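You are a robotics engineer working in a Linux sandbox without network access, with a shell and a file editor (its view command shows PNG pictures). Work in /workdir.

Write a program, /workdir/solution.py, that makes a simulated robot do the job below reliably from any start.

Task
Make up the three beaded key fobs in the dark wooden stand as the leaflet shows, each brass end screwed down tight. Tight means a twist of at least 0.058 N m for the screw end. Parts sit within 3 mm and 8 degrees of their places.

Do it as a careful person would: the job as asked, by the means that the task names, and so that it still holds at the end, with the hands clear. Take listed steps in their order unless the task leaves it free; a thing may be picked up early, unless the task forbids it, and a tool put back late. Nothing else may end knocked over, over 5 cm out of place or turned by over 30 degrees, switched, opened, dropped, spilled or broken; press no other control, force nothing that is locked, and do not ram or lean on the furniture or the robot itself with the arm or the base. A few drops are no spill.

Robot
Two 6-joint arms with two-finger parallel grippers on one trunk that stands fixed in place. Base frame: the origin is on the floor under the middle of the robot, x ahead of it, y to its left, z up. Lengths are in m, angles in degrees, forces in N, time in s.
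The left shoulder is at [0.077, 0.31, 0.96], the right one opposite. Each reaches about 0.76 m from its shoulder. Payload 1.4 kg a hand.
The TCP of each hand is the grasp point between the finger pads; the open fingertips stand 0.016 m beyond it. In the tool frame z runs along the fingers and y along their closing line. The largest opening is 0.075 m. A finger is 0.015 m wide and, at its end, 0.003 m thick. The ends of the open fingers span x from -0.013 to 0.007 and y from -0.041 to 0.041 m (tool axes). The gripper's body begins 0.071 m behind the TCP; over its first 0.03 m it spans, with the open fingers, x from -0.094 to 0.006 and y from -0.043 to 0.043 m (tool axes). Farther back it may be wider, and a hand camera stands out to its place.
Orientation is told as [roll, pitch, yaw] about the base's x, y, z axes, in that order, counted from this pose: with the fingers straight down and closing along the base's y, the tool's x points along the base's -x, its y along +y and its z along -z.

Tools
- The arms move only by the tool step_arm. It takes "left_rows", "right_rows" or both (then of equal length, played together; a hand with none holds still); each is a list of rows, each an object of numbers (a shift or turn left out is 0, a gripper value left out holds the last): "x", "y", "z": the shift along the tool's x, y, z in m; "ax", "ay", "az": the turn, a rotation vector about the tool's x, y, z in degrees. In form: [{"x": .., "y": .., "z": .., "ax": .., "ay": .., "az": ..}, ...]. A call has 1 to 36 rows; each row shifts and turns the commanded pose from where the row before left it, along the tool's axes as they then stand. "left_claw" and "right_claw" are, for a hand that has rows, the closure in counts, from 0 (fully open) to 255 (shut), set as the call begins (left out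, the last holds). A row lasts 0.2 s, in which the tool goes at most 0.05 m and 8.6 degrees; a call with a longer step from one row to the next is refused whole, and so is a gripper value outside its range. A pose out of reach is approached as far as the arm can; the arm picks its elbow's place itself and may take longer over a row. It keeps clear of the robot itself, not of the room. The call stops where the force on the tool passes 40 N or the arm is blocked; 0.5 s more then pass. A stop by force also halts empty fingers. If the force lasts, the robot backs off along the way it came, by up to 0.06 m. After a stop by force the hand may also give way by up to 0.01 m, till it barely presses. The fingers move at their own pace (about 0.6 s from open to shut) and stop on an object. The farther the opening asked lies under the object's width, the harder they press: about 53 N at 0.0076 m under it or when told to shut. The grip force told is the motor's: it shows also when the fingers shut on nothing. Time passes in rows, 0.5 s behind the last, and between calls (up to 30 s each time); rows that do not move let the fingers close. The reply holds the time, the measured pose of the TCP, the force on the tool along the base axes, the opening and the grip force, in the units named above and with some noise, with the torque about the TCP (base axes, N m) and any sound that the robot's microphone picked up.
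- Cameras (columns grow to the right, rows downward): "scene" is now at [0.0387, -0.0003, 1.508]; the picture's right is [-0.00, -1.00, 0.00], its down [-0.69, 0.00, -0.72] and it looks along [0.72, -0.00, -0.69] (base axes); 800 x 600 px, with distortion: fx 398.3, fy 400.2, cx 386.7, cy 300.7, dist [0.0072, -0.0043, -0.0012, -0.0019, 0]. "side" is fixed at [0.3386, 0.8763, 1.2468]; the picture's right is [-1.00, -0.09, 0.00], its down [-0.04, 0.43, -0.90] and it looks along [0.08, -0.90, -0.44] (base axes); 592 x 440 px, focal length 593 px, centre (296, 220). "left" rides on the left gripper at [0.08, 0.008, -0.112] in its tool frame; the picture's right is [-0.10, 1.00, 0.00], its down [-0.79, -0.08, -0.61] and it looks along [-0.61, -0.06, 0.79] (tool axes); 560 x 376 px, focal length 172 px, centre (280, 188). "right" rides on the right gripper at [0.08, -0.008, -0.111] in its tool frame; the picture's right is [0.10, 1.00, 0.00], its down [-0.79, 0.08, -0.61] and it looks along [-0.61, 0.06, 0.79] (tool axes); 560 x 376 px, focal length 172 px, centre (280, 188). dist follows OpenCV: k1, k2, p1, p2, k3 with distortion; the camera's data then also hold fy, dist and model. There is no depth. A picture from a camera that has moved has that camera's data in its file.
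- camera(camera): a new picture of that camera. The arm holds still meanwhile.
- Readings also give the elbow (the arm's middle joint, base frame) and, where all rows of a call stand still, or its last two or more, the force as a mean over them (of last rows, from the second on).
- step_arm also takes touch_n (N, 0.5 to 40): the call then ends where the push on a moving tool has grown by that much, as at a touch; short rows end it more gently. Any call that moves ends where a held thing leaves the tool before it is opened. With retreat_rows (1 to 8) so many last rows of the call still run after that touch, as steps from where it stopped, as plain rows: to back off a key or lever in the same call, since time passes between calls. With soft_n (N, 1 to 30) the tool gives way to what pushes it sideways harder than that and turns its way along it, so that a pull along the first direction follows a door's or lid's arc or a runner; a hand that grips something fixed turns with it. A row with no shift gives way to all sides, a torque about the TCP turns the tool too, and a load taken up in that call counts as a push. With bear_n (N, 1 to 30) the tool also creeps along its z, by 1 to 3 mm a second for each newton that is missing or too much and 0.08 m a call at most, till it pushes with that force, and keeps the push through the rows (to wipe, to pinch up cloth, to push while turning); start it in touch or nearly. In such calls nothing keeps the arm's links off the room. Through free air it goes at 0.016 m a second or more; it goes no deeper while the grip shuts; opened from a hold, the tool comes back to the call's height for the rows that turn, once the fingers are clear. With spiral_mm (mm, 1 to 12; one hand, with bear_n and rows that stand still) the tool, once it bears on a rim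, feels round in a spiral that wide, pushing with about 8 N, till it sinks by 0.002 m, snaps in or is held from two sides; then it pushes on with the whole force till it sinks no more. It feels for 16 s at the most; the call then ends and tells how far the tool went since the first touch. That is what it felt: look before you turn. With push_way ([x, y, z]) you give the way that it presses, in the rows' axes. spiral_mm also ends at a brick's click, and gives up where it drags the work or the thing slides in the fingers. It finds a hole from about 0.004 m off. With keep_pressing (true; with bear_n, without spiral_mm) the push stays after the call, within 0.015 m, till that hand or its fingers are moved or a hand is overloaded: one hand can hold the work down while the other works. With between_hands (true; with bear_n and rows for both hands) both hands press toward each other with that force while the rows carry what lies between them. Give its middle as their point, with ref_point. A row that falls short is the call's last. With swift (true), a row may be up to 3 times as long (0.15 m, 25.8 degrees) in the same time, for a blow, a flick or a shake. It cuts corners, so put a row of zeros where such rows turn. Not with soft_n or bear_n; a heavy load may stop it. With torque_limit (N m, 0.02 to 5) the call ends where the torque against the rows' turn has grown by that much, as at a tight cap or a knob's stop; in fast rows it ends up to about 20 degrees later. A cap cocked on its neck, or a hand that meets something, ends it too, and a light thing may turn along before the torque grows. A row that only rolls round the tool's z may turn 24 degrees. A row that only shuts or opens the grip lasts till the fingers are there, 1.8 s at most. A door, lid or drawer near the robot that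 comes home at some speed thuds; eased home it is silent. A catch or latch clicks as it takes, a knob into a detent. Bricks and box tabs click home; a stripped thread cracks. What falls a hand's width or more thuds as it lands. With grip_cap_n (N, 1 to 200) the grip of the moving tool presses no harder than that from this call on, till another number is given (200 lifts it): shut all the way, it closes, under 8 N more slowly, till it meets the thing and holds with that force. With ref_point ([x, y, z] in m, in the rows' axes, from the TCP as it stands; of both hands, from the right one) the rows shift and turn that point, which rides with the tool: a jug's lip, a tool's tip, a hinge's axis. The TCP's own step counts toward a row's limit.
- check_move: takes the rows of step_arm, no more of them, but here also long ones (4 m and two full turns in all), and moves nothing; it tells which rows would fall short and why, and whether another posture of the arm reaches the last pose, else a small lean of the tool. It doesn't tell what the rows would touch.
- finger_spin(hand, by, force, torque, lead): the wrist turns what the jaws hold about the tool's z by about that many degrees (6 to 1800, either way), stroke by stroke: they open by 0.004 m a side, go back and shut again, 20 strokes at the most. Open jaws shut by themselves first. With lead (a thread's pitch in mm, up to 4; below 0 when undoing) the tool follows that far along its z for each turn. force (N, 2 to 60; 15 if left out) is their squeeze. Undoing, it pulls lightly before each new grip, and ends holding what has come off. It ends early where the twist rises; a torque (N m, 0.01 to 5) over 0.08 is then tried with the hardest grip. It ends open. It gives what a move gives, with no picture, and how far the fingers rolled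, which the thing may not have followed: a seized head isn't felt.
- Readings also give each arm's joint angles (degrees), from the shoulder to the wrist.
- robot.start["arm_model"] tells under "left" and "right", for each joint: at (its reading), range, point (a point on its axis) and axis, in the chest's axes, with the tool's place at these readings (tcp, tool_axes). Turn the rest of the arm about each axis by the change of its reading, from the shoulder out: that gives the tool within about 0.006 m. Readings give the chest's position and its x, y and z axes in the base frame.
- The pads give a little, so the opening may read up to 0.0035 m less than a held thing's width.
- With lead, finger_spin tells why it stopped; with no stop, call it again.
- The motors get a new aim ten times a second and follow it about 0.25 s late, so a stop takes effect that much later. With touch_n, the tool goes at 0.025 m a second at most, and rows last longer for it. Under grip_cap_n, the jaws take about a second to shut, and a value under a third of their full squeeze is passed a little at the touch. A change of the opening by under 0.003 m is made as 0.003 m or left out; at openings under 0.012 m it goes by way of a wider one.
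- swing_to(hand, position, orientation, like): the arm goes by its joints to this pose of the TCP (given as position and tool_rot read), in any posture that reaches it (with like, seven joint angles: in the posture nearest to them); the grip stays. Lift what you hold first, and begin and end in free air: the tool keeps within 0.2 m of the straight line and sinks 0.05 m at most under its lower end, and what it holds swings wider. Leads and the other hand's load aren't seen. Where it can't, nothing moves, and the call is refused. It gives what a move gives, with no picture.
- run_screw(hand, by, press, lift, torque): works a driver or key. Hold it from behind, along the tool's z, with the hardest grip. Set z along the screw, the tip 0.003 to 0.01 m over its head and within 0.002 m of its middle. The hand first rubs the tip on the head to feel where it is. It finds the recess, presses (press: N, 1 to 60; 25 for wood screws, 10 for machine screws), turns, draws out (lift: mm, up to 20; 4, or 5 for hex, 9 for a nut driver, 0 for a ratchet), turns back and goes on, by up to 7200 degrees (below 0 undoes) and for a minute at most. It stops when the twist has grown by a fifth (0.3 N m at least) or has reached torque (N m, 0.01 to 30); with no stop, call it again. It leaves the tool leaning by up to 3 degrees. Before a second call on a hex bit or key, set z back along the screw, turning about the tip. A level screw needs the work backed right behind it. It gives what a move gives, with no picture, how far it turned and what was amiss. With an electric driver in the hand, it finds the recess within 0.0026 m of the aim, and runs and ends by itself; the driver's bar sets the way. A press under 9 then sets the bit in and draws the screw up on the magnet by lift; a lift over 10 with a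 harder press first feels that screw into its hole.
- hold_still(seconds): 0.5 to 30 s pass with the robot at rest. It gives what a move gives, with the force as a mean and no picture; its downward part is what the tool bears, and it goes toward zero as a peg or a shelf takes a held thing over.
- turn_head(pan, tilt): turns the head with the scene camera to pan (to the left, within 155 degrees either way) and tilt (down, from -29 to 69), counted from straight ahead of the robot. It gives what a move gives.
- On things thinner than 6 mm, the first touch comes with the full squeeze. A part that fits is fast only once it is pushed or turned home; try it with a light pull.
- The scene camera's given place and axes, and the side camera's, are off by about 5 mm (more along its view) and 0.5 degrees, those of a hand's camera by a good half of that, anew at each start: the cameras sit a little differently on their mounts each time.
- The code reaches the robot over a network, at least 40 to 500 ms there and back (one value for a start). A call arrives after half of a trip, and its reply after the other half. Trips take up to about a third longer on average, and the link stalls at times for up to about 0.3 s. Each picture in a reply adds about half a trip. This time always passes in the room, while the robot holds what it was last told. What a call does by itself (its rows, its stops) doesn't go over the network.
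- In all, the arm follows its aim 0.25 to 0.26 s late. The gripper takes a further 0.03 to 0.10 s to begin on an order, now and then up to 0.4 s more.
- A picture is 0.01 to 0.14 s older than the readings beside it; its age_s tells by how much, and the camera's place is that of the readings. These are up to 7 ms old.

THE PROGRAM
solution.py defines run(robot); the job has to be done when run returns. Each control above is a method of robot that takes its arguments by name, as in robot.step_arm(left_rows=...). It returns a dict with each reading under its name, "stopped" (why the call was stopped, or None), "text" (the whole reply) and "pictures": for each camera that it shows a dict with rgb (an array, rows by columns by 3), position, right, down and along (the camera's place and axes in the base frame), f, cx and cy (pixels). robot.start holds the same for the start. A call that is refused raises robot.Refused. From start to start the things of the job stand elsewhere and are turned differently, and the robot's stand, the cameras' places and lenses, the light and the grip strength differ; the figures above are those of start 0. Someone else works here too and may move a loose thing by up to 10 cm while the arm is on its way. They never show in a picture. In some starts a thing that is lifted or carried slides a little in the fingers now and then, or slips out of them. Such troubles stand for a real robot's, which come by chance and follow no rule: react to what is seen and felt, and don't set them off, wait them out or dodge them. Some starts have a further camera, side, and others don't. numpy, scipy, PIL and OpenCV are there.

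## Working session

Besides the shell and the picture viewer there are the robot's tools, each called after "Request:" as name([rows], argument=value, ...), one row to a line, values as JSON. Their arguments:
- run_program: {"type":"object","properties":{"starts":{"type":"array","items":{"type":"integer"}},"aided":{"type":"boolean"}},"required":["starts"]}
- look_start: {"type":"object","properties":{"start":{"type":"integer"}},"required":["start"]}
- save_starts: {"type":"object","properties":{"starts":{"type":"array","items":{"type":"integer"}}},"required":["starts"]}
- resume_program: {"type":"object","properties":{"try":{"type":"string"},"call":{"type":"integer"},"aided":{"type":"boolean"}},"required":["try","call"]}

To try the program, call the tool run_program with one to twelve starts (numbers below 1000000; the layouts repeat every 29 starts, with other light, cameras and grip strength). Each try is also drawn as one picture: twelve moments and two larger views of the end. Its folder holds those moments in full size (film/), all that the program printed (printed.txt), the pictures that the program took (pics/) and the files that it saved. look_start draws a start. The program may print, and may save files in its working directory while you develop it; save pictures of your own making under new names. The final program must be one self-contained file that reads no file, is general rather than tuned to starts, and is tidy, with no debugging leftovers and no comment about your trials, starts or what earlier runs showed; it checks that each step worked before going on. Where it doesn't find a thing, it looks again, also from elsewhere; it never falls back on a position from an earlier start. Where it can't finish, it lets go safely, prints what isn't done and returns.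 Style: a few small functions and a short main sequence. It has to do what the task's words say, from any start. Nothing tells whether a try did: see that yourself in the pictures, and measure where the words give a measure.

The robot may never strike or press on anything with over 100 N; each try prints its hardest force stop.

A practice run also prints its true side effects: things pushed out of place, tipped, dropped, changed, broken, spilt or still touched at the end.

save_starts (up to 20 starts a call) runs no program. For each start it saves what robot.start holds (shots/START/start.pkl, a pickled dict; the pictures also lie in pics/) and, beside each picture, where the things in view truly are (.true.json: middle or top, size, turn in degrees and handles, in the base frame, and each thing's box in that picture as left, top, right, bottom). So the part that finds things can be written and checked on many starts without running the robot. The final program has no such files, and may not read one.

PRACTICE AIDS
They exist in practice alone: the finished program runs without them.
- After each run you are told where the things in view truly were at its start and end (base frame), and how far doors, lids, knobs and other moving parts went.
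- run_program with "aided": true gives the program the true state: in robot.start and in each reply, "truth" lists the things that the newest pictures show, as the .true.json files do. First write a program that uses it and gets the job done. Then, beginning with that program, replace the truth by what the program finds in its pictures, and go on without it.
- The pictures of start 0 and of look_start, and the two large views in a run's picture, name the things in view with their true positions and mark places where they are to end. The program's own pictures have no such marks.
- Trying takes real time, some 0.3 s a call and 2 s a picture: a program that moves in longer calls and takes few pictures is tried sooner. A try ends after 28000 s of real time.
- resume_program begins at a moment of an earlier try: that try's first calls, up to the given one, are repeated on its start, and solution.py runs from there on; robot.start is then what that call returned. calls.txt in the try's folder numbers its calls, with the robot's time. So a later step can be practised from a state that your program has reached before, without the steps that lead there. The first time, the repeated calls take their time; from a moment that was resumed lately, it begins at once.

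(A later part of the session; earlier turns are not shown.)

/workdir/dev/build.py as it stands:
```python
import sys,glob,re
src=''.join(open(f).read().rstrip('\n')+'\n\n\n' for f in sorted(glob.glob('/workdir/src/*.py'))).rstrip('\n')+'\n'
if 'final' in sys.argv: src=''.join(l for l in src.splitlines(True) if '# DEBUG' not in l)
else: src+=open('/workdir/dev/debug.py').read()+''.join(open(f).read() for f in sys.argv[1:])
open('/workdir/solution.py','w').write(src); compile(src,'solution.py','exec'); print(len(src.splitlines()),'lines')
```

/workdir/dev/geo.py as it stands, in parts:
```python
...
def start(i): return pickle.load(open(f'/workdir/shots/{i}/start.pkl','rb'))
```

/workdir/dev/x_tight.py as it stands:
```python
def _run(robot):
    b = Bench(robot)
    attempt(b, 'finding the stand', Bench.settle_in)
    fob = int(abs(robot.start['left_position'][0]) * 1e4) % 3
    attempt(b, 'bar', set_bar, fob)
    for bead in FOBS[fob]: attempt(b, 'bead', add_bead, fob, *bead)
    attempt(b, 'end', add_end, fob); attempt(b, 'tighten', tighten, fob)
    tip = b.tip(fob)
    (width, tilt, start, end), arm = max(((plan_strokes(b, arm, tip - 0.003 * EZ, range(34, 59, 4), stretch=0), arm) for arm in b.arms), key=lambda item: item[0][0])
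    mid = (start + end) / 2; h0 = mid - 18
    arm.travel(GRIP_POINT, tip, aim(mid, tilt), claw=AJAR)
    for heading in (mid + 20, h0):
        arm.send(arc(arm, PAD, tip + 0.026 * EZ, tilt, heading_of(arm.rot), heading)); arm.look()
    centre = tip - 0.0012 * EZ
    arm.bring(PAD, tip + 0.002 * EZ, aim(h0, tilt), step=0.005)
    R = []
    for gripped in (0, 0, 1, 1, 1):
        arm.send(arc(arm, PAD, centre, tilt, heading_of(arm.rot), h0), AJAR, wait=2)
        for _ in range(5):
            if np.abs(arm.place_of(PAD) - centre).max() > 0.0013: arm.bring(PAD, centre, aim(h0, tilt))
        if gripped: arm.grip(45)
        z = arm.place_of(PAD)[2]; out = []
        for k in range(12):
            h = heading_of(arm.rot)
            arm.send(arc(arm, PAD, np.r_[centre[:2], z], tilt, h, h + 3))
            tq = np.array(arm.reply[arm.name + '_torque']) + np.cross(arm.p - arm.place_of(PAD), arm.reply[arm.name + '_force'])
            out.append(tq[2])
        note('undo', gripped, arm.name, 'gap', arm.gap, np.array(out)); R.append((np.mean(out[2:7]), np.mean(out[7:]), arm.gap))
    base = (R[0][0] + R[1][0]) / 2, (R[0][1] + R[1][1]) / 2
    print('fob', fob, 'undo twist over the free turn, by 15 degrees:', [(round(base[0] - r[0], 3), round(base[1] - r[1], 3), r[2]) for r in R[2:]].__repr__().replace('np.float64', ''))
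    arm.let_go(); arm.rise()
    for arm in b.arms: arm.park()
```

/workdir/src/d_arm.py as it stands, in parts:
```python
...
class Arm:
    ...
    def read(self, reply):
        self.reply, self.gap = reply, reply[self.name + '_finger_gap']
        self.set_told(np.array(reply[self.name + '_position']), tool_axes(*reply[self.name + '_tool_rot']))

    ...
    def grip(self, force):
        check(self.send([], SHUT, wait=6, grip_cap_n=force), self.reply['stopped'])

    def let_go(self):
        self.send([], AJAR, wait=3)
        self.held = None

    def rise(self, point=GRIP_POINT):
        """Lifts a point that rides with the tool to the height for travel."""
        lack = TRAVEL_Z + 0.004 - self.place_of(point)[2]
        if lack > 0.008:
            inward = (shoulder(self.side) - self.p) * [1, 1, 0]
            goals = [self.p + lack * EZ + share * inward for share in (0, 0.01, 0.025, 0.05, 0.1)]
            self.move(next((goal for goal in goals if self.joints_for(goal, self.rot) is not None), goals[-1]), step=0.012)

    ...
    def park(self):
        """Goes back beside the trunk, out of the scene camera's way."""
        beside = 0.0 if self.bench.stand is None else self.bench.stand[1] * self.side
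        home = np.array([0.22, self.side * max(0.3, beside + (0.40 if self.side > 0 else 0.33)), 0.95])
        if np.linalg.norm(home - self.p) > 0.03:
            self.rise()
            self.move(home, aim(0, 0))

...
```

Request:
run_program(starts=[116,118,120,122,124,126,128,130,132,134,136,138], aided=true)

```text
start 116: the program ran to its end; ended at 789 s after 541 calls; force stops 0; side effects: none; picture: runs/045_start116/film.png
truly, at the start (base frame, m): bead bar middle [0.472, 0.06, 0.789], turned -85.0 degrees; bead bar middle [0.476, 0.01, 0.789], turned -85.0 degrees; bead bar middle [0.481, -0.04, 0.789], turned -85.0 degrees; black disc bead middle [0.557, 0.319, 0.749], turned 65.0 degrees; orange barrel bead middle [0.449, -0.261, 0.751], turned 111.0 degrees; white disc bead middle [0.514, -0.284, 0.749], turned 111.0 degrees; orange barrel bead middle [0.469, -0.307, 0.751], turned 111.0 degrees; black disc bead middle [0.513, 0.336, 0.749], turned 65.0 degrees; blue barrel bead middle [0.494, -0.246, 0.751], turned 111.0 degrees; white barrel bead middle [0.535, 0.273, 0.751], turned 65.0 degrees; red barrel bead middle [0.493, 0.294, 0.751], turned 65.0 degrees; blue barrel bead middle [0.586, -0.203, 0.751], turned 111.0 degrees; green barrel bead middle [0.445, 0.312, 0.751], turned 65.0 degrees; yellow barrel bead middle [0.601, -0.253, 0.751], turned 111.0 degrees; brown barrel bead middle [0.605, 0.3, 0.751], turned 65.0 degrees; green barrel bead middle [0.537, -0.224, 0.751], turned 111.0 degrees
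truly, at the end (base frame, m): bead bar middle [0.472, 0.06, 0.789], turned -85.0 degrees; bead bar middle [0.476, 0.01, 0.789], turned -85.0 degrees; bead bar middle [0.6, -0.065, 0.793], turned -87.0 degrees; black disc bead middle [0.557, 0.319, 0.749], turned 65.0 degrees; orange barrel bead middle [0.449, -0.261, 0.751], turned 111.0 degrees; white disc bead middle [0.514, -0.285, 0.749], turned 111.0 degrees; orange barrel bead middle [0.469, -0.307, 0.751], turned 111.0 degrees; black disc bead middle [0.513, 0.336, 0.749], turned 65.0 degrees; blue barrel bead middle [0.494, -0.246, 0.751], turned 111.0 degrees; white barrel bead middle [0.535, 0.273, 0.751], turned 65.0 degrees; red barrel bead middle [0.493, 0.294, 0.751], turned 65.0 degrees; blue barrel bead middle [0.586, -0.204, 0.751], turned 111.0 degrees; green barrel bead middle [0.6, -0.065, 0.823], turned -96.0 degrees; yellow barrel bead middle [0.6, -0.066, 0.793], turned 122.0 degrees; brown barrel bead middle [0.6, -0.065, 0.808], turned 28.0 degrees; green barrel bead middle [0.6, -0.065, 0.778], turned 120.0 degrees
fob 2 undo twist over the free turn, by 15 degrees: [((0.052), (0.072), 0.0154), ((0.012), (0.017), 0.0147), ((0.003), (-0.0), 0.0154)]

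start 118: the program ran to its end; ended at 861 s after 563 calls; force stops 0; side effects: none; picture: runs/045_start118/film.png
truly, at the start (base frame, m): bead bar middle [0.455, 0.033, 0.789], turned -89.0 degrees; bead bar middle [0.456, -0.017, 0.789], turned -89.0 degrees; bead bar middle [0.458, -0.067, 0.789], turned -89.0 degrees; black disc bead middle [0.568, 0.224, 0.749], turned 77.0 degrees; orange barrel bead middle [0.465, -0.265, 0.751], turned 77.0 degrees; white disc bead middle [0.505, -0.322, 0.749], turned 77.0 degrees; orange barrel bead middle [0.455, -0.314, 0.751], turned 77.0 degrees; black disc bead middle [0.521, 0.231, 0.749], turned 77.0 degrees; blue barrel bead middle [0.51, -0.278, 0.751], turned 77.0 degrees; white barrel bead middle [0.556, 0.174, 0.751], turned 77.0 degrees; red barrel bead middle [0.511, 0.186, 0.751], turned 77.0 degrees; blue barrel bead middle [0.61, -0.296, 0.751], turned 77.0 degrees; green barrel bead middle [0.459, 0.194, 0.751], turned 77.0 degrees; yellow barrel bead middle [0.594, -0.345, 0.751], turned 77.0 degrees; brown barrel bead middle [0.618, 0.215, 0.751], turned 77.0 degrees; green barrel bead middle [0.558, -0.285, 0.751], turned 77.0 degrees
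truly, at the end (base frame, m): bead bar middle [0.455, 0.032, 0.789], turned -89.0 degrees; bead bar middle [0.456, -0.017, 0.789], turned -89.0 degrees; bead bar middle [0.6, -0.015, 0.793], turned -87.0 degrees; black disc bead middle [0.601, -0.016, 0.776], turned 49.0 degrees; orange barrel bead middle [0.601, -0.016, 0.813], turned 108.0 degrees; white disc bead middle [0.6, -0.016, 0.801], turned 100.0 degrees; orange barrel bead middle [0.6, -0.015, 0.788], turned 111.0 degrees; black disc bead middle [0.601, -0.015, 0.826], turned 64.0 degrees; blue barrel bead middle [0.51, -0.278, 0.751], turned 77.0 degrees; white barrel bead middle [0.556, 0.174, 0.751], turned 77.0 degrees; red barrel bead middle [0.511, 0.186, 0.751], turned 77.0 degrees; blue barrel bead middle [0.61, -0.296, 0.751], turned 77.0 degrees; green barrel bead middle [0.459, 0.194, 0.751], turned 77.0 degrees; yellow barrel bead middle [0.594, -0.345, 0.751], turned 77.0 degrees; brown barrel bead middle [0.618, 0.215, 0.751], turned 77.0 degrees; green barrel bead middle [0.558, -0.285, 0.751], turned 77.0 degrees
fob 0 undo twist over the free turn, by 15 degrees: [((0.105), (0.074), 0.015), ((0.042), (0.063), 0.015), ((0.027), (0.028), 0.015)]

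start 120: the program ran to its end; ended at 707 s after 483 calls; force stops 0; side effects: none; picture: runs/045_start120/film.png
truly, at the start (base frame, m): bead bar middle [0.508, 0.083, 0.789], turned -89.0 degrees; bead bar middle [0.51, 0.033, 0.789], turned -89.0 degrees; bead bar middle [0.511, -0.017, 0.789], turned -89.0 degrees; black disc bead middle [0.574, 0.238, 0.749], turned 85.0 degrees; orange barrel bead middle [0.443, -0.336, 0.751], turned 117.0 degrees; white disc bead middle [0.511, -0.352, 0.749], turned 117.0 degrees; orange barrel bead middle [0.468, -0.379, 0.751], turned 117.0 degrees; black disc bead middle [0.527, 0.239, 0.749], turned 85.0 degrees; blue barrel bead middle [0.487, -0.316, 0.751], turned 117.0 degrees; white barrel bead middle [0.569, 0.187, 0.751], turned 85.0 degrees; red barrel bead middle [0.522, 0.193, 0.751], turned 85.0 degrees; blue barrel bead middle [0.573, -0.264, 0.751], turned 117.0 degrees; green barrel bead middle [0.471, 0.194, 0.751], turned 85.0 degrees; yellow barrel bead middle [0.593, -0.312, 0.751], turned 117.0 degrees; brown barrel bead middle [0.625, 0.235, 0.751], turned 85.0 degrees; green barrel bead middle [0.527, -0.29, 0.751], turned 117.0 degrees
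truly, at the end (base frame, m): bead bar middle [0.508, 0.083, 0.789], turned -90.0 degrees; bead bar middle [0.508, 0.033, 0.789], turned -90.0 degrees; bead bar middle [0.6, -0.04, 0.793], turned -86.0 degrees; black disc bead middle [0.574, 0.238, 0.749], turned 85.0 degrees; orange barrel bead middle [0.443, -0.336, 0.751], turned 117.0 degrees; white disc bead middle [0.511, -0.352, 0.749], turned 117.0 degrees; orange barrel bead middle [0.468, -0.379, 0.751], turned 117.0 degrees; black disc bead middle [0.527, 0.239, 0.749], turned 85.0 degrees; blue barrel bead middle [0.601, -0.04, 0.823], turned 91.0 degrees; white barrel bead middle [0.601, -0.04, 0.793], turned 57.0 degrees; red barrel bead middle [0.601, -0.041, 0.808], turned 35.0 degrees; blue barrel bead middle [0.601, -0.041, 0.778], turned 132.0 degrees; green barrel bead middle [0.471, 0.194, 0.751], turned 85.0 degrees; yellow barrel bead middle [0.593, -0.312, 0.751], turned 117.0 degrees; brown barrel bead middle [0.625, 0.235, 0.751], turned 85.0 degrees; green barrel bead middle [0.527, -0.29, 0.751], turned 117.0 degrees
fob 1 undo twist over the free turn, by 15 degrees: [((0.115), (0.069), 0.0148), ((0.08), (0.028), 0.0148), ((0.036), (0.004), 0.0148)]

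start 122: the program ran to its end; ended at 948 s after 569 calls; force stops 0; side effects: none; picture: runs/045_start122/film.png
truly, at the start (base frame, m): bead bar middle [0.536, -0.062, 0.789], turned -87.0 degrees; bead bar middle [0.538, -0.112, 0.789], turned -87.0 degrees; bead bar middle [0.541, -0.162, 0.789], turned -87.0 degrees; black disc bead middle [0.525, 0.275, 0.749], turned 102.0 degrees; orange barrel bead middle [0.476, -0.288, 0.751], turned 70.0 degrees; white disc bead middle [0.509, -0.349, 0.749], turned 70.0 degrees; orange barrel bead middle [0.461, -0.336, 0.751], turned 70.0 degrees; black disc bead middle [0.479, 0.262, 0.749], turned 102.0 degrees; blue barrel bead middle [0.52, -0.307, 0.751], turned 70.0 degrees; white barrel bead middle [0.536, 0.225, 0.751], turned 102.0 degrees; red barrel bead middle [0.49, 0.217, 0.751], turned 102.0 degrees; blue barrel bead middle [0.617, -0.335, 0.751], turned 70.0 degrees; green barrel bead middle [0.44, 0.202, 0.751], turned 102.0 degrees; yellow barrel bead middle [0.595, -0.382, 0.751], turned 70.0 degrees; brown barrel bead middle [0.575, 0.289, 0.751], turned 102.0 degrees; green barrel bead middle [0.566, -0.318, 0.751], turned 70.0 degrees
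truly, at the end (base frame, m): bead bar middle [0.6, 0.035, 0.793], turned -86.0 degrees; bead bar middle [0.537, -0.112, 0.789], turned -86.0 degrees; bead bar middle [0.541, -0.162, 0.789], turned -86.0 degrees; black disc bead middle [0.6, 0.034, 0.826], turned 81.0 degrees; orange barrel bead middle [0.601, 0.034, 0.813], turned 104.0 degrees; white disc bead middle [0.6, 0.034, 0.801], turned 97.0 degrees; orange barrel bead middle [0.6, 0.034, 0.788], turned 110.0 degrees; black disc bead middle [0.6, 0.035, 0.776], turned 85.0 degrees; blue barrel bead middle [0.52, -0.306, 0.751], turned 70.0 degrees; white barrel bead middle [0.536, 0.225, 0.751], turned 102.0 degrees; red barrel bead middle [0.49, 0.217, 0.751], turned 102.0 degrees; blue barrel bead middle [0.617, -0.335, 0.751], turned 70.0 degrees; green barrel bead middle [0.44, 0.202, 0.751], turned 102.0 degrees; yellow barrel bead middle [0.595, -0.382, 0.751], turned 70.0 degrees; brown barrel bead middle [0.575, 0.289, 0.751], turned 102.0 degrees; green barrel bead middle [0.566, -0.318, 0.751], turned 70.0 degrees
fob 0 undo twist over the free turn, by 15 degrees: [((0.111), (0.107), 0.0147), ((0.066), (0.021), 0.0147), ((0.022), (0.004), 0.0149)]

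start 124: the program ran to its end; ended at 847 s after 540 calls; force stops 0; side effects: none; picture: runs/045_start124/film.png
truly, at the start (base frame, m): bead bar middle [0.339, -0.004, 0.789], turned -93.0 degrees; bead bar middle [0.336, -0.054, 0.789], turned -93.0 degrees; bead bar middle [0.334, -0.104, 0.789], turned -93.0 degrees; black disc bead middle [0.431, 0.24, 0.749], turned 108.0 degrees; orange barrel bead middle [0.47, -0.286, 0.751], turned 98.0 degrees; white disc bead middle [0.528, -0.324, 0.749], turned 98.0 degrees; orange barrel bead middle [0.479, -0.335, 0.751], turned 98.0 degrees; black disc bead middle [0.387, 0.222, 0.749], turned 108.0 degrees; blue barrel bead middle [0.517, -0.281, 0.751], turned 98.0 degrees; white barrel bead middle [0.447, 0.191, 0.751], turned 108.0 degrees; red barrel bead middle [0.401, 0.178, 0.751], turned 108.0 degrees; blue barrel bead middle [0.616, -0.261, 0.751], turned 98.0 degrees; green barrel bead middle [0.353, 0.159, 0.751], turned 108.0 degrees; yellow barrel bead middle [0.619, -0.313, 0.751], turned 98.0 degrees; brown barrel bead middle [0.479, 0.257, 0.751], turned 108.0 degrees; green barrel bead middle [0.564, -0.27, 0.751], turned 98.0 degrees
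truly, at the end (base frame, m): bead bar middle [0.339, -0.005, 0.789], turned -93.0 degrees; bead bar middle [0.336, -0.054, 0.789], turned -93.0 degrees; bead bar middle [0.5, 0.035, 0.793], turned -86.0 degrees; black disc bead middle [0.5, 0.035, 0.776], turned 93.0 degrees; orange barrel bead middle [0.5, 0.035, 0.813], turned 139.0 degrees; white disc bead middle [0.5, 0.035, 0.801], turned 158.0 degrees; orange barrel bead middle [0.5, 0.035, 0.788], turned 146.0 degrees; black disc bead middle [0.5, 0.035, 0.826], turned 94.0 degrees; blue barrel bead middle [0.517, -0.281, 0.751], turned 98.0 degrees; white barrel bead middle [0.447, 0.191, 0.751], turned 108.0 degrees; red barrel bead middle [0.401, 0.178, 0.751], turned 108.0 degrees; blue barrel bead middle [0.616, -0.261, 0.751], turned 98.0 degrees; green barrel bead middle [0.353, 0.159, 0.751], turned 108.0 degrees; yellow barrel bead middle [0.619, -0.313, 0.751], turned 98.0 degrees; brown barrel bead middle [0.479, 0.257, 0.751], turned 108.0 degrees; green barrel bead middle [0.564, -0.27, 0.751], turned 98.0 degrees
fob 0 undo twist over the free turn, by 15 degrees: [((0.102), (0.076), 0.0148), ((0.05), (0.017), 0.0148), ((0.026), (0.017), 0.0149)]

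start 126: the program ran to its end; ended at 780 s after 556 calls; force stops 0; side effects: none; picture: runs/045_start126/film.png
truly, at the start (base frame, m): bead bar middle [0.392, -0.02, 0.789], turned -105.0 degrees; bead bar middle [0.379, -0.068, 0.789], turned -105.0 degrees; bead bar middle [0.365, -0.116, 0.789], turned -105.0 degrees; black disc bead middle [0.431, 0.188, 0.749], turned 85.0 degrees; orange barrel bead middle [0.452, -0.335, 0.751], turned 87.0 degrees; white disc bead middle [0.502, -0.383, 0.749], turned 87.0 degrees; orange barrel bead middle [0.451, -0.385, 0.751], turned 87.0 degrees; black disc bead middle [0.383, 0.189, 0.749], turned 85.0 degrees; blue barrel bead middle [0.499, -0.34, 0.751], turned 87.0 degrees; white barrel bead middle [0.427, 0.137, 0.751], turned 85.0 degrees; red barrel bead middle [0.38, 0.142, 0.751], turned 85.0 degrees; blue barrel bead middle [0.6, -0.34, 0.751], turned 87.0 degrees; green barrel bead middle [0.328, 0.143, 0.751], turned 85.0 degrees; yellow barrel bead middle [0.593, -0.392, 0.751], turned 87.0 degrees; brown barrel bead middle [0.482, 0.186, 0.751], turned 85.0 degrees; green barrel bead middle [0.547, -0.338, 0.751], turned 87.0 degrees
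truly, at the end (base frame, m): bead bar middle [0.391, -0.019, 0.789], turned -105.0 degrees; bead bar middle [0.5, -0.015, 0.793], turned -87.0 degrees; bead bar middle [0.365, -0.115, 0.789], turned -105.0 degrees; black disc bead middle [0.501, -0.016, 0.776], turned 67.0 degrees; orange barrel bead middle [0.5, -0.015, 0.788], turned 128.0 degrees; white disc bead middle [0.5, -0.016, 0.801], turned 144.0 degrees; orange barrel bead middle [0.5, -0.016, 0.813], turned 122.0 degrees; black disc bead middle [0.501, -0.015, 0.826], turned 29.0 degrees; blue barrel bead middle [0.499, -0.341, 0.751], turned 87.0 degrees; white barrel bead middle [0.427, 0.137, 0.751], turned 85.0 degrees; red barrel bead middle [0.38, 0.142, 0.751], turned 85.0 degrees; blue barrel bead middle [0.6, -0.34, 0.751], turned 87.0 degrees; green barrel bead middle [0.328, 0.143, 0.751], turned 85.0 degrees; yellow barrel bead middle [0.593, -0.392, 0.751], turned 87.0 degrees; brown barrel bead middle [0.482, 0.186, 0.751], turned 85.0 degrees; green barrel bead middle [0.547, -0.339, 0.751], turned 87.0 degrees
fob 0 undo twist over the free turn, by 15 degrees: [((0.115), (0.087), 0.0149), ((0.025), (0.017), 0.0149), ((0.026), (0.002), 0.0149)]

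start 128: the program ran to its end; ended at 768 s after 494 calls; force stops 0; side effects: none; picture: runs/045_start128/film.png
truly, at the start (base frame, m): bead bar middle [0.404, -0.122, 0.789], turned -115.0 degrees; bead bar middle [0.382, -0.167, 0.789], turned -115.0 degrees; bead bar middle [0.361, -0.212, 0.789], turned -115.0 degrees; black disc bead middle [0.42, 0.232, 0.749], turned 111.0 degrees; orange barrel bead middle [0.352, -0.337, 0.751], turned 82.0 degrees; white disc bead middle [0.398, -0.389, 0.749], turned 82.0 degrees; orange barrel bead middle [0.347, -0.387, 0.751], turned 82.0 degrees; black disc bead middle [0.377, 0.211, 0.749], turned 111.0 degrees; blue barrel bead middle [0.399, -0.346, 0.751], turned 82.0 degrees; white barrel bead middle [0.439, 0.184, 0.751], turned 111.0 degrees; red barrel bead middle [0.394, 0.168, 0.751], turned 111.0 degrees; blue barrel bead middle [0.5, -0.354, 0.751], turned 82.0 degrees; green barrel bead middle [0.348, 0.146, 0.751], turned 111.0 degrees; yellow barrel bead middle [0.488, -0.405, 0.751], turned 82.0 degrees; brown barrel bead middle [0.467, 0.253, 0.751], turned 111.0 degrees; green barrel bead middle [0.447, -0.348, 0.751], turned 82.0 degrees
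truly, at the end (base frame, m): bead bar middle [0.403, -0.121, 0.789], turned -116.0 degrees; bead bar middle [0.381, -0.166, 0.789], turned -116.0 degrees; bead bar middle [0.5, -0.09, 0.793], turned -87.0 degrees; black disc bead middle [0.42, 0.232, 0.749], turned 111.0 degrees; orange barrel bead middle [0.352, -0.337, 0.751], turned 82.0 degrees; white disc bead middle [0.398, -0.389, 0.749], turned 82.0 degrees; orange barrel bead middle [0.347, -0.387, 0.751], turned 82.0 degrees; black disc bead middle [0.377, 0.211, 0.749], turned 111.0 degrees; blue barrel bead middle [0.499, -0.09, 0.823], turned 129.0 degrees; white barrel bead middle [0.5, -0.09, 0.793], turned 93.0 degrees; red barrel bead middle [0.499, -0.09, 0.808], turned 102.0 degrees; blue barrel bead middle [0.499, -0.09, 0.778], turned 112.0 degrees; green barrel bead middle [0.348, 0.145, 0.751], turned 111.0 degrees; yellow barrel bead middle [0.488, -0.405, 0.751], turned 82.0 degrees; brown barrel bead middle [0.467, 0.253, 0.751], turned 111.0 degrees; green barrel bead middle [0.447, -0.348, 0.751], turned 82.0 degrees
bead: no barrel is where it was seen
fob 1 undo twist over the free turn, by 15 degrees: [((0.146), (0.133), 0.015), ((0.054), (0.056), 0.015), ((0.038), (0.039), 0.0148)]

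start 130: the program ran to its end; ended at 1258 s after 720 calls; force stops 0; side effects: none; picture: runs/045_start130/film.png
truly, at the start (base frame, m): bead bar middle [0.486, 0.004, 0.789], turned -90.0 degrees; bead bar middle [0.486, -0.046, 0.789], turned -90.0 degrees; bead bar middle [0.486, -0.096, 0.789], turned -90.0 degrees; black disc bead middle [0.636, 0.29, 0.749], turned 83.0 degrees; orange barrel bead middle [0.47, -0.214, 0.751], turned 69.0 degrees; white disc bead middle [0.503, -0.275, 0.749], turned 69.0 degrees; orange barrel bead middle [0.454, -0.262, 0.751], turned 69.0 degrees; black disc bead middle [0.589, 0.292, 0.749], turned 83.0 degrees; blue barrel bead middle [0.514, -0.233, 0.751], turned 69.0 degrees; white barrel bead middle [0.63, 0.239, 0.751], turned 83.0 degrees; red barrel bead middle [0.583, 0.246, 0.751], turned 83.0 degrees; blue barrel bead middle [0.61, -0.264, 0.751], turned 69.0 degrees; green barrel bead middle [0.531, 0.248, 0.751], turned 83.0 degrees; yellow barrel bead middle [0.588, -0.311, 0.751], turned 69.0 degrees; brown barrel bead middle [0.687, 0.286, 0.751], turned 83.0 degrees; green barrel bead middle [0.56, -0.246, 0.751], turned 69.0 degrees
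truly, at the end (base frame, m): bead bar middle [0.6, 0.085, 0.793], turned -86.0 degrees; bead bar middle [0.485, -0.045, 0.789], turned -89.0 degrees; bead bar middle [0.486, -0.095, 0.789], turned -89.0 degrees; black disc bead middle [0.6, 0.085, 0.776], turned 57.0 degrees; orange barrel bead middle [0.6, 0.085, 0.813], turned 115.0 degrees; white disc bead middle [0.6, 0.085, 0.801], turned 118.0 degrees; orange barrel bead middle [0.6, 0.085, 0.788], turned 119.0 degrees; black disc bead middle [0.6, 0.085, 0.826], turned 99.0 degrees; blue barrel bead middle [0.514, -0.233, 0.751], turned 69.0 degrees; white barrel bead middle [0.63, 0.239, 0.751], turned 83.0 degrees; red barrel bead middle [0.583, 0.246, 0.751], turned 83.0 degrees; blue barrel bead middle [0.61, -0.264, 0.751], turned 69.0 degrees; green barrel bead middle [0.532, 0.248, 0.751], turned 83.0 degrees; yellow barrel bead middle [0.588, -0.311, 0.751], turned 69.0 degrees; brown barrel bead middle [0.687, 0.286, 0.751], turned 83.0 degrees; green barrel bead middle [0.56, -0.246, 0.751], turned 69.0 degrees
fob 0 undo twist over the free turn, by 15 degrees: [((0.045), (0.074), 0.0145), ((0.056), (0.047), 0.0147), ((0.015), (0.047), 0.0149)]

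start 132: the program ran to its end; ended at 759 s after 516 calls; force stops 0; side effects: none; picture: runs/045_start132/film.png
truly, at the start (base frame, m): bead bar middle [0.46, -0.103, 0.789], turned -111.0 degrees; bead bar middle [0.442, -0.149, 0.789], turned -111.0 degrees; bead bar middle [0.424, -0.196, 0.789], turned -111.0 degrees; black disc bead middle [0.498, 0.215, 0.749], turned 74.0 degrees; orange barrel bead middle [0.421, -0.319, 0.751], turned 94.0 degrees; white disc bead middle [0.476, -0.361, 0.749], turned 94.0 degrees; orange barrel bead middle [0.426, -0.369, 0.751], turned 94.0 degrees; black disc bead middle [0.451, 0.225, 0.749], turned 74.0 degrees; blue barrel bead middle [0.468, -0.318, 0.751], turned 94.0 degrees; white barrel bead middle [0.484, 0.166, 0.751], turned 74.0 degrees; red barrel bead middle [0.439, 0.18, 0.751], turned 74.0 degrees; blue barrel bead middle [0.569, -0.305, 0.751], turned 94.0 degrees; green barrel bead middle [0.388, 0.19, 0.751], turned 74.0 degrees; yellow barrel bead middle [0.568, -0.357, 0.751], turned 94.0 degrees; brown barrel bead middle [0.548, 0.204, 0.751], turned 74.0 degrees; green barrel bead middle [0.516, -0.31, 0.751], turned 94.0 degrees
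truly, at the end (base frame, m): bead bar middle [0.46, -0.103, 0.789], turned -112.0 degrees; bead bar middle [0.442, -0.149, 0.789], turned -112.0 degrees; bead bar middle [0.55, -0.165, 0.793], turned -87.0 degrees; black disc bead middle [0.498, 0.215, 0.749], turned 74.0 degrees; orange barrel bead middle [0.421, -0.319, 0.751], turned 94.0 degrees; white disc bead middle [0.476, -0.361, 0.749], turned 94.0 degrees; orange barrel bead middle [0.426, -0.369, 0.751], turned 94.0 degrees; black disc bead middle [0.451, 0.225, 0.749], turned 74.0 degrees; blue barrel bead middle [0.468, -0.318, 0.751], turned 94.0 degrees; white barrel bead middle [0.484, 0.166, 0.751], turned 74.0 degrees; red barrel bead middle [0.439, 0.18, 0.751], turned 74.0 degrees; blue barrel bead middle [0.569, -0.305, 0.751], turned 94.0 degrees; green barrel bead middle [0.55, -0.165, 0.823], turned 46.0 degrees; yellow barrel bead middle [0.55, -0.166, 0.793], turned 125.0 degrees; brown barrel bead middle [0.55, -0.166, 0.808], turned 35.0 degrees; green barrel bead middle [0.551, -0.165, 0.778], turned 117.0 degrees
fob 2 undo twist over the free turn, by 15 degrees: [((0.11), (0.097), 0.0147), ((0.038), (0.017), 0.0147), ((0.023), (0.027), 0.0147)]

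start 134: the program ran to its end; ended at 936 s after 536 calls; force stops 0; side effects: none; picture: runs/045_start134/film.png
truly, at the start (base frame, m): bead bar middle [0.466, -0.015, 0.789], turned -63.0 degrees; bead bar middle [0.489, -0.059, 0.789], turned -63.0 degrees; bead bar middle [0.512, -0.104, 0.789], turned -63.0 degrees; black disc bead middle [0.576, 0.209, 0.749], turned 82.0 degrees; orange barrel bead middle [0.463, -0.316, 0.751], turned 87.0 degrees; white disc bead middle [0.513, -0.365, 0.749], turned 87.0 degrees; orange barrel bead middle [0.462, -0.367, 0.751], turned 87.0 degrees; black disc bead middle [0.528, 0.213, 0.749], turned 82.0 degrees; blue barrel bead middle [0.51, -0.321, 0.751], turned 87.0 degrees; white barrel bead middle [0.568, 0.158, 0.751], turned 82.0 degrees; red barrel bead middle [0.522, 0.167, 0.751], turned 82.0 degrees; blue barrel bead middle [0.611, -0.32, 0.751], turned 87.0 degrees; green barrel bead middle [0.47, 0.17, 0.751], turned 82.0 degrees; yellow barrel bead middle [0.604, -0.371, 0.751], turned 87.0 degrees; brown barrel bead middle [0.627, 0.204, 0.751], turned 82.0 degrees; green barrel bead middle [0.558, -0.319, 0.751], turned 87.0 degrees
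truly, at the end (base frame, m): bead bar middle [0.6, -0.165, 0.793], turned -86.0 degrees; bead bar middle [0.488, -0.06, 0.789], turned -62.0 degrees; bead bar middle [0.512, -0.104, 0.789], turned -62.0 degrees; black disc bead middle [0.576, 0.209, 0.749], turned 82.0 degrees; orange barrel bead middle [0.463, -0.316, 0.751], turned 87.0 degrees; white disc bead middle [0.513, -0.365, 0.749], turned 87.0 degrees; orange barrel bead middle [0.462, -0.367, 0.751], turned 87.0 degrees; black disc bead middle [0.528, 0.213, 0.749], turned 82.0 degrees; blue barrel bead middle [0.51, -0.321, 0.751], turned 87.0 degrees; white barrel bead middle [0.568, 0.158, 0.751], turned 82.0 degrees; red barrel bead middle [0.522, 0.167, 0.751], turned 82.0 degrees; blue barrel bead middle [0.611, -0.32, 0.751], turned 87.0 degrees; green barrel bead middle [0.601, -0.165, 0.823], turned 86.0 degrees; yellow barrel bead middle [0.6, -0.164, 0.793], turned 116.0 degrees; brown barrel bead middle [0.6, -0.165, 0.808], turned 43.0 degrees; green barrel bead middle [0.601, -0.165, 0.778], turned 110.0 degrees
fob 2 undo twist over the free turn, by 15 degrees: [((0.091), (0.085), 0.0147), ((0.063), (0.048), 0.0149), ((0.034), (0.056), 0.0154)]

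start 136: the program ran to its end; ended at 740 s after 507 calls; force stops 0; side effects: none; picture: runs/045_start136/film.png
truly, at the start (base frame, m): bead bar middle [0.388, -0.003, 0.789], turned -104.0 degrees; bead bar middle [0.376, -0.051, 0.789], turned -104.0 degrees; bead bar middle [0.364, -0.1, 0.789], turned -104.0 degrees; black disc bead middle [0.504, 0.296, 0.749], turned 95.0 degrees; orange barrel bead middle [0.339, -0.208, 0.751], turned 75.0 degrees; white disc bead middle [0.378, -0.266, 0.749], turned 75.0 degrees; orange barrel bead middle [0.328, -0.257, 0.751], turned 75.0 degrees; black disc bead middle [0.457, 0.289, 0.749], turned 95.0 degrees; blue barrel bead middle [0.384, -0.223, 0.751], turned 75.0 degrees; white barrel bead middle [0.508, 0.245, 0.751], turned 95.0 degrees; red barrel bead middle [0.461, 0.243, 0.751], turned 95.0 degrees; blue barrel bead middle [0.483, -0.243, 0.751], turned 75.0 degrees; green barrel bead middle [0.41, 0.235, 0.751], turned 95.0 degrees; yellow barrel bead middle [0.466, -0.292, 0.751], turned 75.0 degrees; brown barrel bead middle [0.555, 0.303, 0.751], turned 95.0 degrees; green barrel bead middle [0.431, -0.231, 0.751], turned 75.0 degrees
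truly, at the end (base frame, m): bead bar middle [0.387, -0.003, 0.789], turned -105.0 degrees; bead bar middle [0.375, -0.051, 0.789], turned -105.0 degrees; bead bar middle [0.5, -0.065, 0.793], turned -86.0 degrees; black disc bead middle [0.504, 0.296, 0.749], turned 95.0 degrees; orange barrel bead middle [0.339, -0.208, 0.751], turned 75.0 degrees; white disc bead middle [0.378, -0.266, 0.749], turned 75.0 degrees; orange barrel bead middle [0.328, -0.257, 0.751], turned 75.0 degrees; black disc bead middle [0.457, 0.289, 0.749], turned 95.0 degrees; blue barrel bead middle [0.384, -0.223, 0.751], turned 75.0 degrees; white barrel bead middle [0.508, 0.245, 0.751], turned 95.0 degrees; red barrel bead middle [0.461, 0.243, 0.751], turned 95.0 degrees; blue barrel bead middle [0.483, -0.243, 0.751], turned 75.0 degrees; green barrel bead middle [0.5, -0.065, 0.823], turned 76.0 degrees; yellow barrel bead middle [0.5, -0.066, 0.793], turned 113.0 degrees; brown barrel bead middle [0.5, -0.066, 0.808], turned 62.0 degrees; green barrel bead middle [0.5, -0.065, 0.778], turned 99.0 degrees
fob 2 undo twist over the free turn, by 15 degrees: [((0.108), (0.086), 0.0148), ((0.04), (0.022), 0.015), ((0.038), (0.0), 0.0148)]

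start 138: the program ran to its end; ended at 715 s after 498 calls; force stops 0; side effects: none; picture: runs/045_start138/film.png
truly, at the start (base frame, m): bead bar middle [0.391, -0.017, 0.789], turned -81.0 degrees; bead bar middle [0.399, -0.066, 0.789], turned -81.0 degrees; bead bar middle [0.406, -0.116, 0.789], turned -81.0 degrees; black disc bead middle [0.504, 0.31, 0.749], turned 108.0 degrees; orange barrel bead middle [0.451, -0.226, 0.751], turned 84.0 degrees; white disc bead middle [0.498, -0.277, 0.749], turned 84.0 degrees; orange barrel bead middle [0.448, -0.276, 0.751], turned 84.0 degrees; black disc bead middle [0.459, 0.292, 0.749], turned 108.0 degrees; blue barrel bead middle [0.498, -0.233, 0.751], turned 84.0 degrees; white barrel bead middle [0.519, 0.261, 0.751], turned 108.0 degrees; red barrel bead middle [0.474, 0.248, 0.751], turned 108.0 degrees; blue barrel bead middle [0.599, -0.238, 0.751], turned 84.0 degrees; green barrel bead middle [0.426, 0.228, 0.751], turned 108.0 degrees; yellow barrel bead middle [0.589, -0.289, 0.751], turned 84.0 degrees; brown barrel bead middle [0.551, 0.328, 0.751], turned 108.0 degrees; green barrel bead middle [0.546, -0.234, 0.751], turned 84.0 degrees
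truly, at the end (base frame, m): bead bar middle [0.55, 0.01, 0.793], turned -87.0 degrees; bead bar middle [0.398, -0.066, 0.789], turned -81.0 degrees; bead bar middle [0.406, -0.116, 0.789], turned -81.0 degrees; black disc bead middle [0.504, 0.31, 0.749], turned 108.0 degrees; orange barrel bead middle [0.451, -0.226, 0.751], turned 84.0 degrees; white disc bead middle [0.498, -0.277, 0.749], turned 84.0 degrees; orange barrel bead middle [0.448, -0.276, 0.751], turned 84.0 degrees; black disc bead middle [0.459, 0.292, 0.749], turned 108.0 degrees; blue barrel bead middle [0.55, 0.01, 0.823], turned 99.0 degrees; white barrel bead middle [0.55, 0.01, 0.793], turned 89.0 degrees; red barrel bead middle [0.551, 0.01, 0.808], turned 102.0 degrees; blue barrel bead middle [0.55, 0.01, 0.778], turned 118.0 degrees; green barrel bead middle [0.426, 0.228, 0.751], turned 108.0 degrees; yellow barrel bead middle [0.589, -0.289, 0.751], turned 84.0 degrees; brown barrel bead middle [0.551, 0.328, 0.751], turned 108.0 degrees; green barrel bead middle [0.546, -0.234, 0.751], turned 84.0 degrees
fob 1 undo twist over the free turn, by 15 degrees: [((0.077), (0.07), 0.0149), ((0.04), (0.009), 0.0149), ((0.008), (0.017), 0.0149)]
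```

```bash
cd /workdir; for s in 116 130 138 128 120; do echo == $s; grep -E "^stroke|STOPPED|^total|^undo|SOUND" runs/045_start$s/notes.txt | tail -15 | sed -e 's/; the commanded.*//' -e 's/^stroke .* gap/stroke gap/' | cut -c1-150; done; grep -h SOUND runs/*/notes.txt | cut -d' ' -f3- | cut -c1-80 | sort | uniq -c | sort -rn | head -5
```

```text
== 116
stroke gap 0.015 by 86.6296 [0.03, -0.03, 0.01] 
stroke gap 0.015 by 86.6087 [0.0, -0.07, 0.05] 
stroke gap 0.015 by 86.8052 [-0.01, 0.01, 0.03] 
stroke gap 0.015 by 86.5018 [-0.05, 0.08, 0.11] 
STOPPED stopped in row 11 (right hand): the torque grew by the amount asked
stroke gap 0.015 by 32.6319 [0.01, -0.04, -0.08] 
STOPPED stopped in row 8 (right hand): the torque grew by the amount asked
stroke gap 0.015 by 6.5949 [0.01, -0.08, 0.04] 
stroke gap 0.015 by 29.3161 [0.04, 0.11, 0.15] 
total 2200.1097 []
undo 0 right gap 0.028 [-0.07 -0.04  0.   -0.07  0.   -0.08 -0.06 -0.01 -0.01 -0.08 -0.06 -0.08]
undo 0 right gap 0.028 [-0.03 -0.   -0.09 -0.06 -0.07  0.01 -0.05 -0.02 -0.07 -0.04 -0.05 -0.08]
undo 1 right gap 0.0154 [-0.08 -0.07 -0.07 -0.12 -0.1  -0.09 -0.11 -0.08 -0.16 -0.15 -0.11 -0.11]
undo 1 right gap 0.0147 [-0.06 -0.08 -0.04 -0.1  -0.06 -0.03 -0.05 -0.08 -0.07 -0.06 -0.03 -0.08]
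undo 1 right gap 0.0154 [-0.12 -0.06 -0.11 -0.06 -0.04 -0.02 -0.01 -0.09 -0.04 -0.04 -0.02 -0.06]
== 130
stroke gap 0.0149 by 90.0266 [-0.03, -0.06, 0.07] 
stroke gap 0.0149 by 89.6336 [0.02, 0.04, 0.01] 
stroke gap 0.0149 by 89.8488 [-0.02, 0.05, 0.1] 
stroke gap 0.0149 by 89.6835 [0.0, -0.03, 0.07] 
STOPPED stopped in row 14 (left hand): the torque grew by the amount asked
stroke gap 0.0149 by 46.9268 [-0.01, 0.02, -0.04] 
STOPPED stopped in row 8 (left hand): the torque grew by the amount asked
stroke gap 0.0149 by 4.6587 [-0.02, -0.03, -0.05] 
stroke gap 0.0149 by 29.667 [-0.01, 0.09, 0.06] 
total 2192.9342 []
undo 0 left gap 0.0279 [-0.02 -0.04 -0.04 -0.05 -0.05 -0.04 -0.03 -0.08 -0.04 -0.03  0.04  0.03]
undo 0 left gap 0.0279 [-0.07 -0.06 -0.07 -0.05  0.05 -0.03 -0.04 -0.02 -0.05 -0.06 -0.04 -0.03]
undo 1 left gap 0.0145 [-0.08 -0.07 -0.05 -0.07 -0.08 -0.13 -0.07 -0.08 -0.1  -0.11 -0.12 -0.1 ]
undo 1 left gap 0.0147 [-0.03 -0.07 -0.13 -0.08 -0.08 -0.08 -0.08 -0.07 -0.07 -0.1  -0.05 -0.08]
undo 1 left gap 0.0149 [-0.06 -0.08 -0.09 -0.04 -0.05 -0.03 -0.04 -0.07 -0.09 -0.06 -0.06 -0.09]
== 138
stroke gap 0.0151 by 80.6819 [0.02, 0.01, 0.07] 
stroke gap 0.0149 by 80.9559 [0.03, 0.0, 0.04] 
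stroke gap 0.0149 by 80.8364 [0.04, 0.01, 0.1] 
stroke gap 0.0149 by 80.788 [0.02, -0.01, 0.03] 
STOPPED stopped in row 15 (right hand): the torque grew by the amount asked
stroke gap 0.0149 by 62.8939 [-0.07, 0.09, -0.02] 
STOPPED stopped in row 8 (right hand): the torque grew by the amount asked
stroke gap 0.0149 by 6.3013 [-0.02, -0.02, -0.05] 
stroke gap 0.0151 by 29.2231 [-0.02, -0.05, 0.16] 
total 2164.9448 []
undo 0 right gap 0.0281 [-0.04 -0.05 -0.04 -0.05 -0.03 -0.04 -0.07 -0.06 -0.07  0.01 -0.09 -0.08]
undo 0 right gap 0.0281 [-0.02  0.02 -0.03 -0.07 -0.   -0.04 -0.03 -0.05 -0.02 -0.06 -0.04 -0.04]
undo 1 right gap 0.0149 [-0.04 -0.05 -0.04 -0.13 -0.16 -0.12 -0.15 -0.13 -0.08 -0.09 -0.15 -0.15]
undo 1 right gap 0.0149 [-0.15 -0.07 -0.11 -0.07 -0.06 -0.1  -0.07 -0.05  0.01 -0.07 -0.09 -0.08]
undo 1 right gap 0.0149 [-0.05 -0.06 -0.07 -0.06 -0.03 -0.04 -0.06 -0.05 -0.04 -0.05 -0.1  -0.09]
== 128
stroke gap 0.015 by 87.0197 [0.07, -0.02, 0.07] 
stroke gap 0.015 by 86.8775 [-0.01, 0.0, 0.04] 
stroke gap 0.015 by 86.6568 [0.01, -0.02, 0.04] 
stroke gap 0.015 by 86.7711 [0.08, -0.02, 0.07] 
STOPPED stopped in row 11 (right hand): the torque grew by the amount asked
stroke gap 0.015 by 32.0099 [0.01, -0.06, 0.0] 
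STOPPED stopped in row 8 (right hand): the torque grew by the amount asked
stroke gap 0.015 by 12.206 [-0.02, -0.05, -0.01] 
stroke gap 0.015 by 28.757 [-0.02, -0.07, 0.22] 
total 2202.9463 []
undo 0 right gap 0.0281 [-0.05 -0.01 -0.03 -0.02 -0.03 -0.05 -0.06 -0.04  0.04 -0.01 -0.03 -0.03]
undo 0 right gap 0.0281 [-0.03 -0.05 -0.05 -0.01 -0.04 -0.04 -0.06 -0.02 -0.01 -0.02 -0.06 -0.07]
undo 1 right gap 0.015 [-0.05 -0.04 -0.13 -0.2  -0.19 -0.24 -0.17 -0.19 -0.16 -0.21 -0.06 -0.16]
undo 1 right gap 0.015 [-0.11 -0.11 -0.11 -0.09 -0.1  -0.1  -0.06 -0.1  -0.11 -0.07 -0.07 -0.06]
undo 1 right gap 0.0148 [-0.05 -0.04 -0.08 -0.09 -0.09 -0.07 -0.06 -0.08 -0.07 -0.06 -0.06 -0.04]
== 120
stroke gap 0.0151 by 86.6376 [0.08, -0.07, 0.08] 
stroke gap 0.0148 by 86.4283 [0.05, -0.03, 0.05] 
stroke gap 0.0148 by 86.6414 [0.07, -0.04, 0.09] 
stroke gap 0.0148 by 86.9603 [0.06, 0.04, 0.1] 
STOPPED stopped in row 10 (right hand): the torque grew by the amount asked
stroke gap 0.0151 by 26.4474 [0.03, -0.03, -0.01] 
STOPPED stopped in row 8 (right hand): the torque grew by the amount asked
stroke gap 0.0151 by 13.5259 [-0.03, -0.05, 0.01] 
stroke gap 0.0151 by 29.2166 [-0.02, -0.05, 0.16] 
total 2201.4237 []
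undo 0 right gap 0.0281 [-0.1  -0.1  -0.1   0.01 -0.01  0.02 -0.08 -0.1  -0.05 -0.12 -0.05 -0.12]
undo 0 right gap 0.0281 [-0.06  0.02 -0.08 -0.01 -0.03 -0.02 -0.04 -0.02 -0.02 -0.05 -0.04 -0.07]
undo 1 right gap 0.0148 [-0.07 -0.07 -0.09 -0.17 -0.18 -0.17 -0.14 -0.19 -0.17 -0.1  -0.09 -0.11]
undo 1 right gap 0.0148 [-0.09 -0.11 -0.1  -0.06 -0.14 -0.15 -0.13 -0.06 -0.1  -0.13 -0.09 -0.08]
undo 1 right gap 0.0148 [-0.11 -0.06 -0.07 -0.09 -0.11 -0.1   0.01 -0.09 -0.04 -0.07 -0.05 -0.11]
```

```bash
cd /workdir && python3 - <<'EOF'
s=open('dev/x_tight.py').read()
s=s.replace("fob = int(abs(robot.start['left_position'][0]) * 1e4) % 3","fob = 1 + int(abs(robot.start['left_position'][0]) * 1e4) % 2")
s=s.replace("h0 = mid - 18","h0 = mid + 18").replace("(mid + 20, h0)","(mid - 20, h0)")
s=s.replace("for gripped in (0, 0, 1, 1, 1):","for gripped in (0, 0, 0, 30, 30, 30, 30, 60, 60, 60):").replace("arm.grip(45)","arm.grip(gripped)").replace("h, h + 3))","h, h - 3))")
s=s[:s.index("    base = ")]+'''    base = np.mean([r[:2] for r in R[:3]])
    print('fob', fob, arm.name, 'free %.3f' % base, ' | '.join('%.3f %.3f %.1f' % (r[0] - base, r[1] - base, r[2] * 1000) for r in R[3:]))
    arm.let_go(); arm.rise()
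    for arm in b.arms: arm.park()
'''
open('dev/x_tight2.py','w').write(s)
EOF
python3 dev/build.py dev/x_tight2.py
```

```text
1440 lines
```

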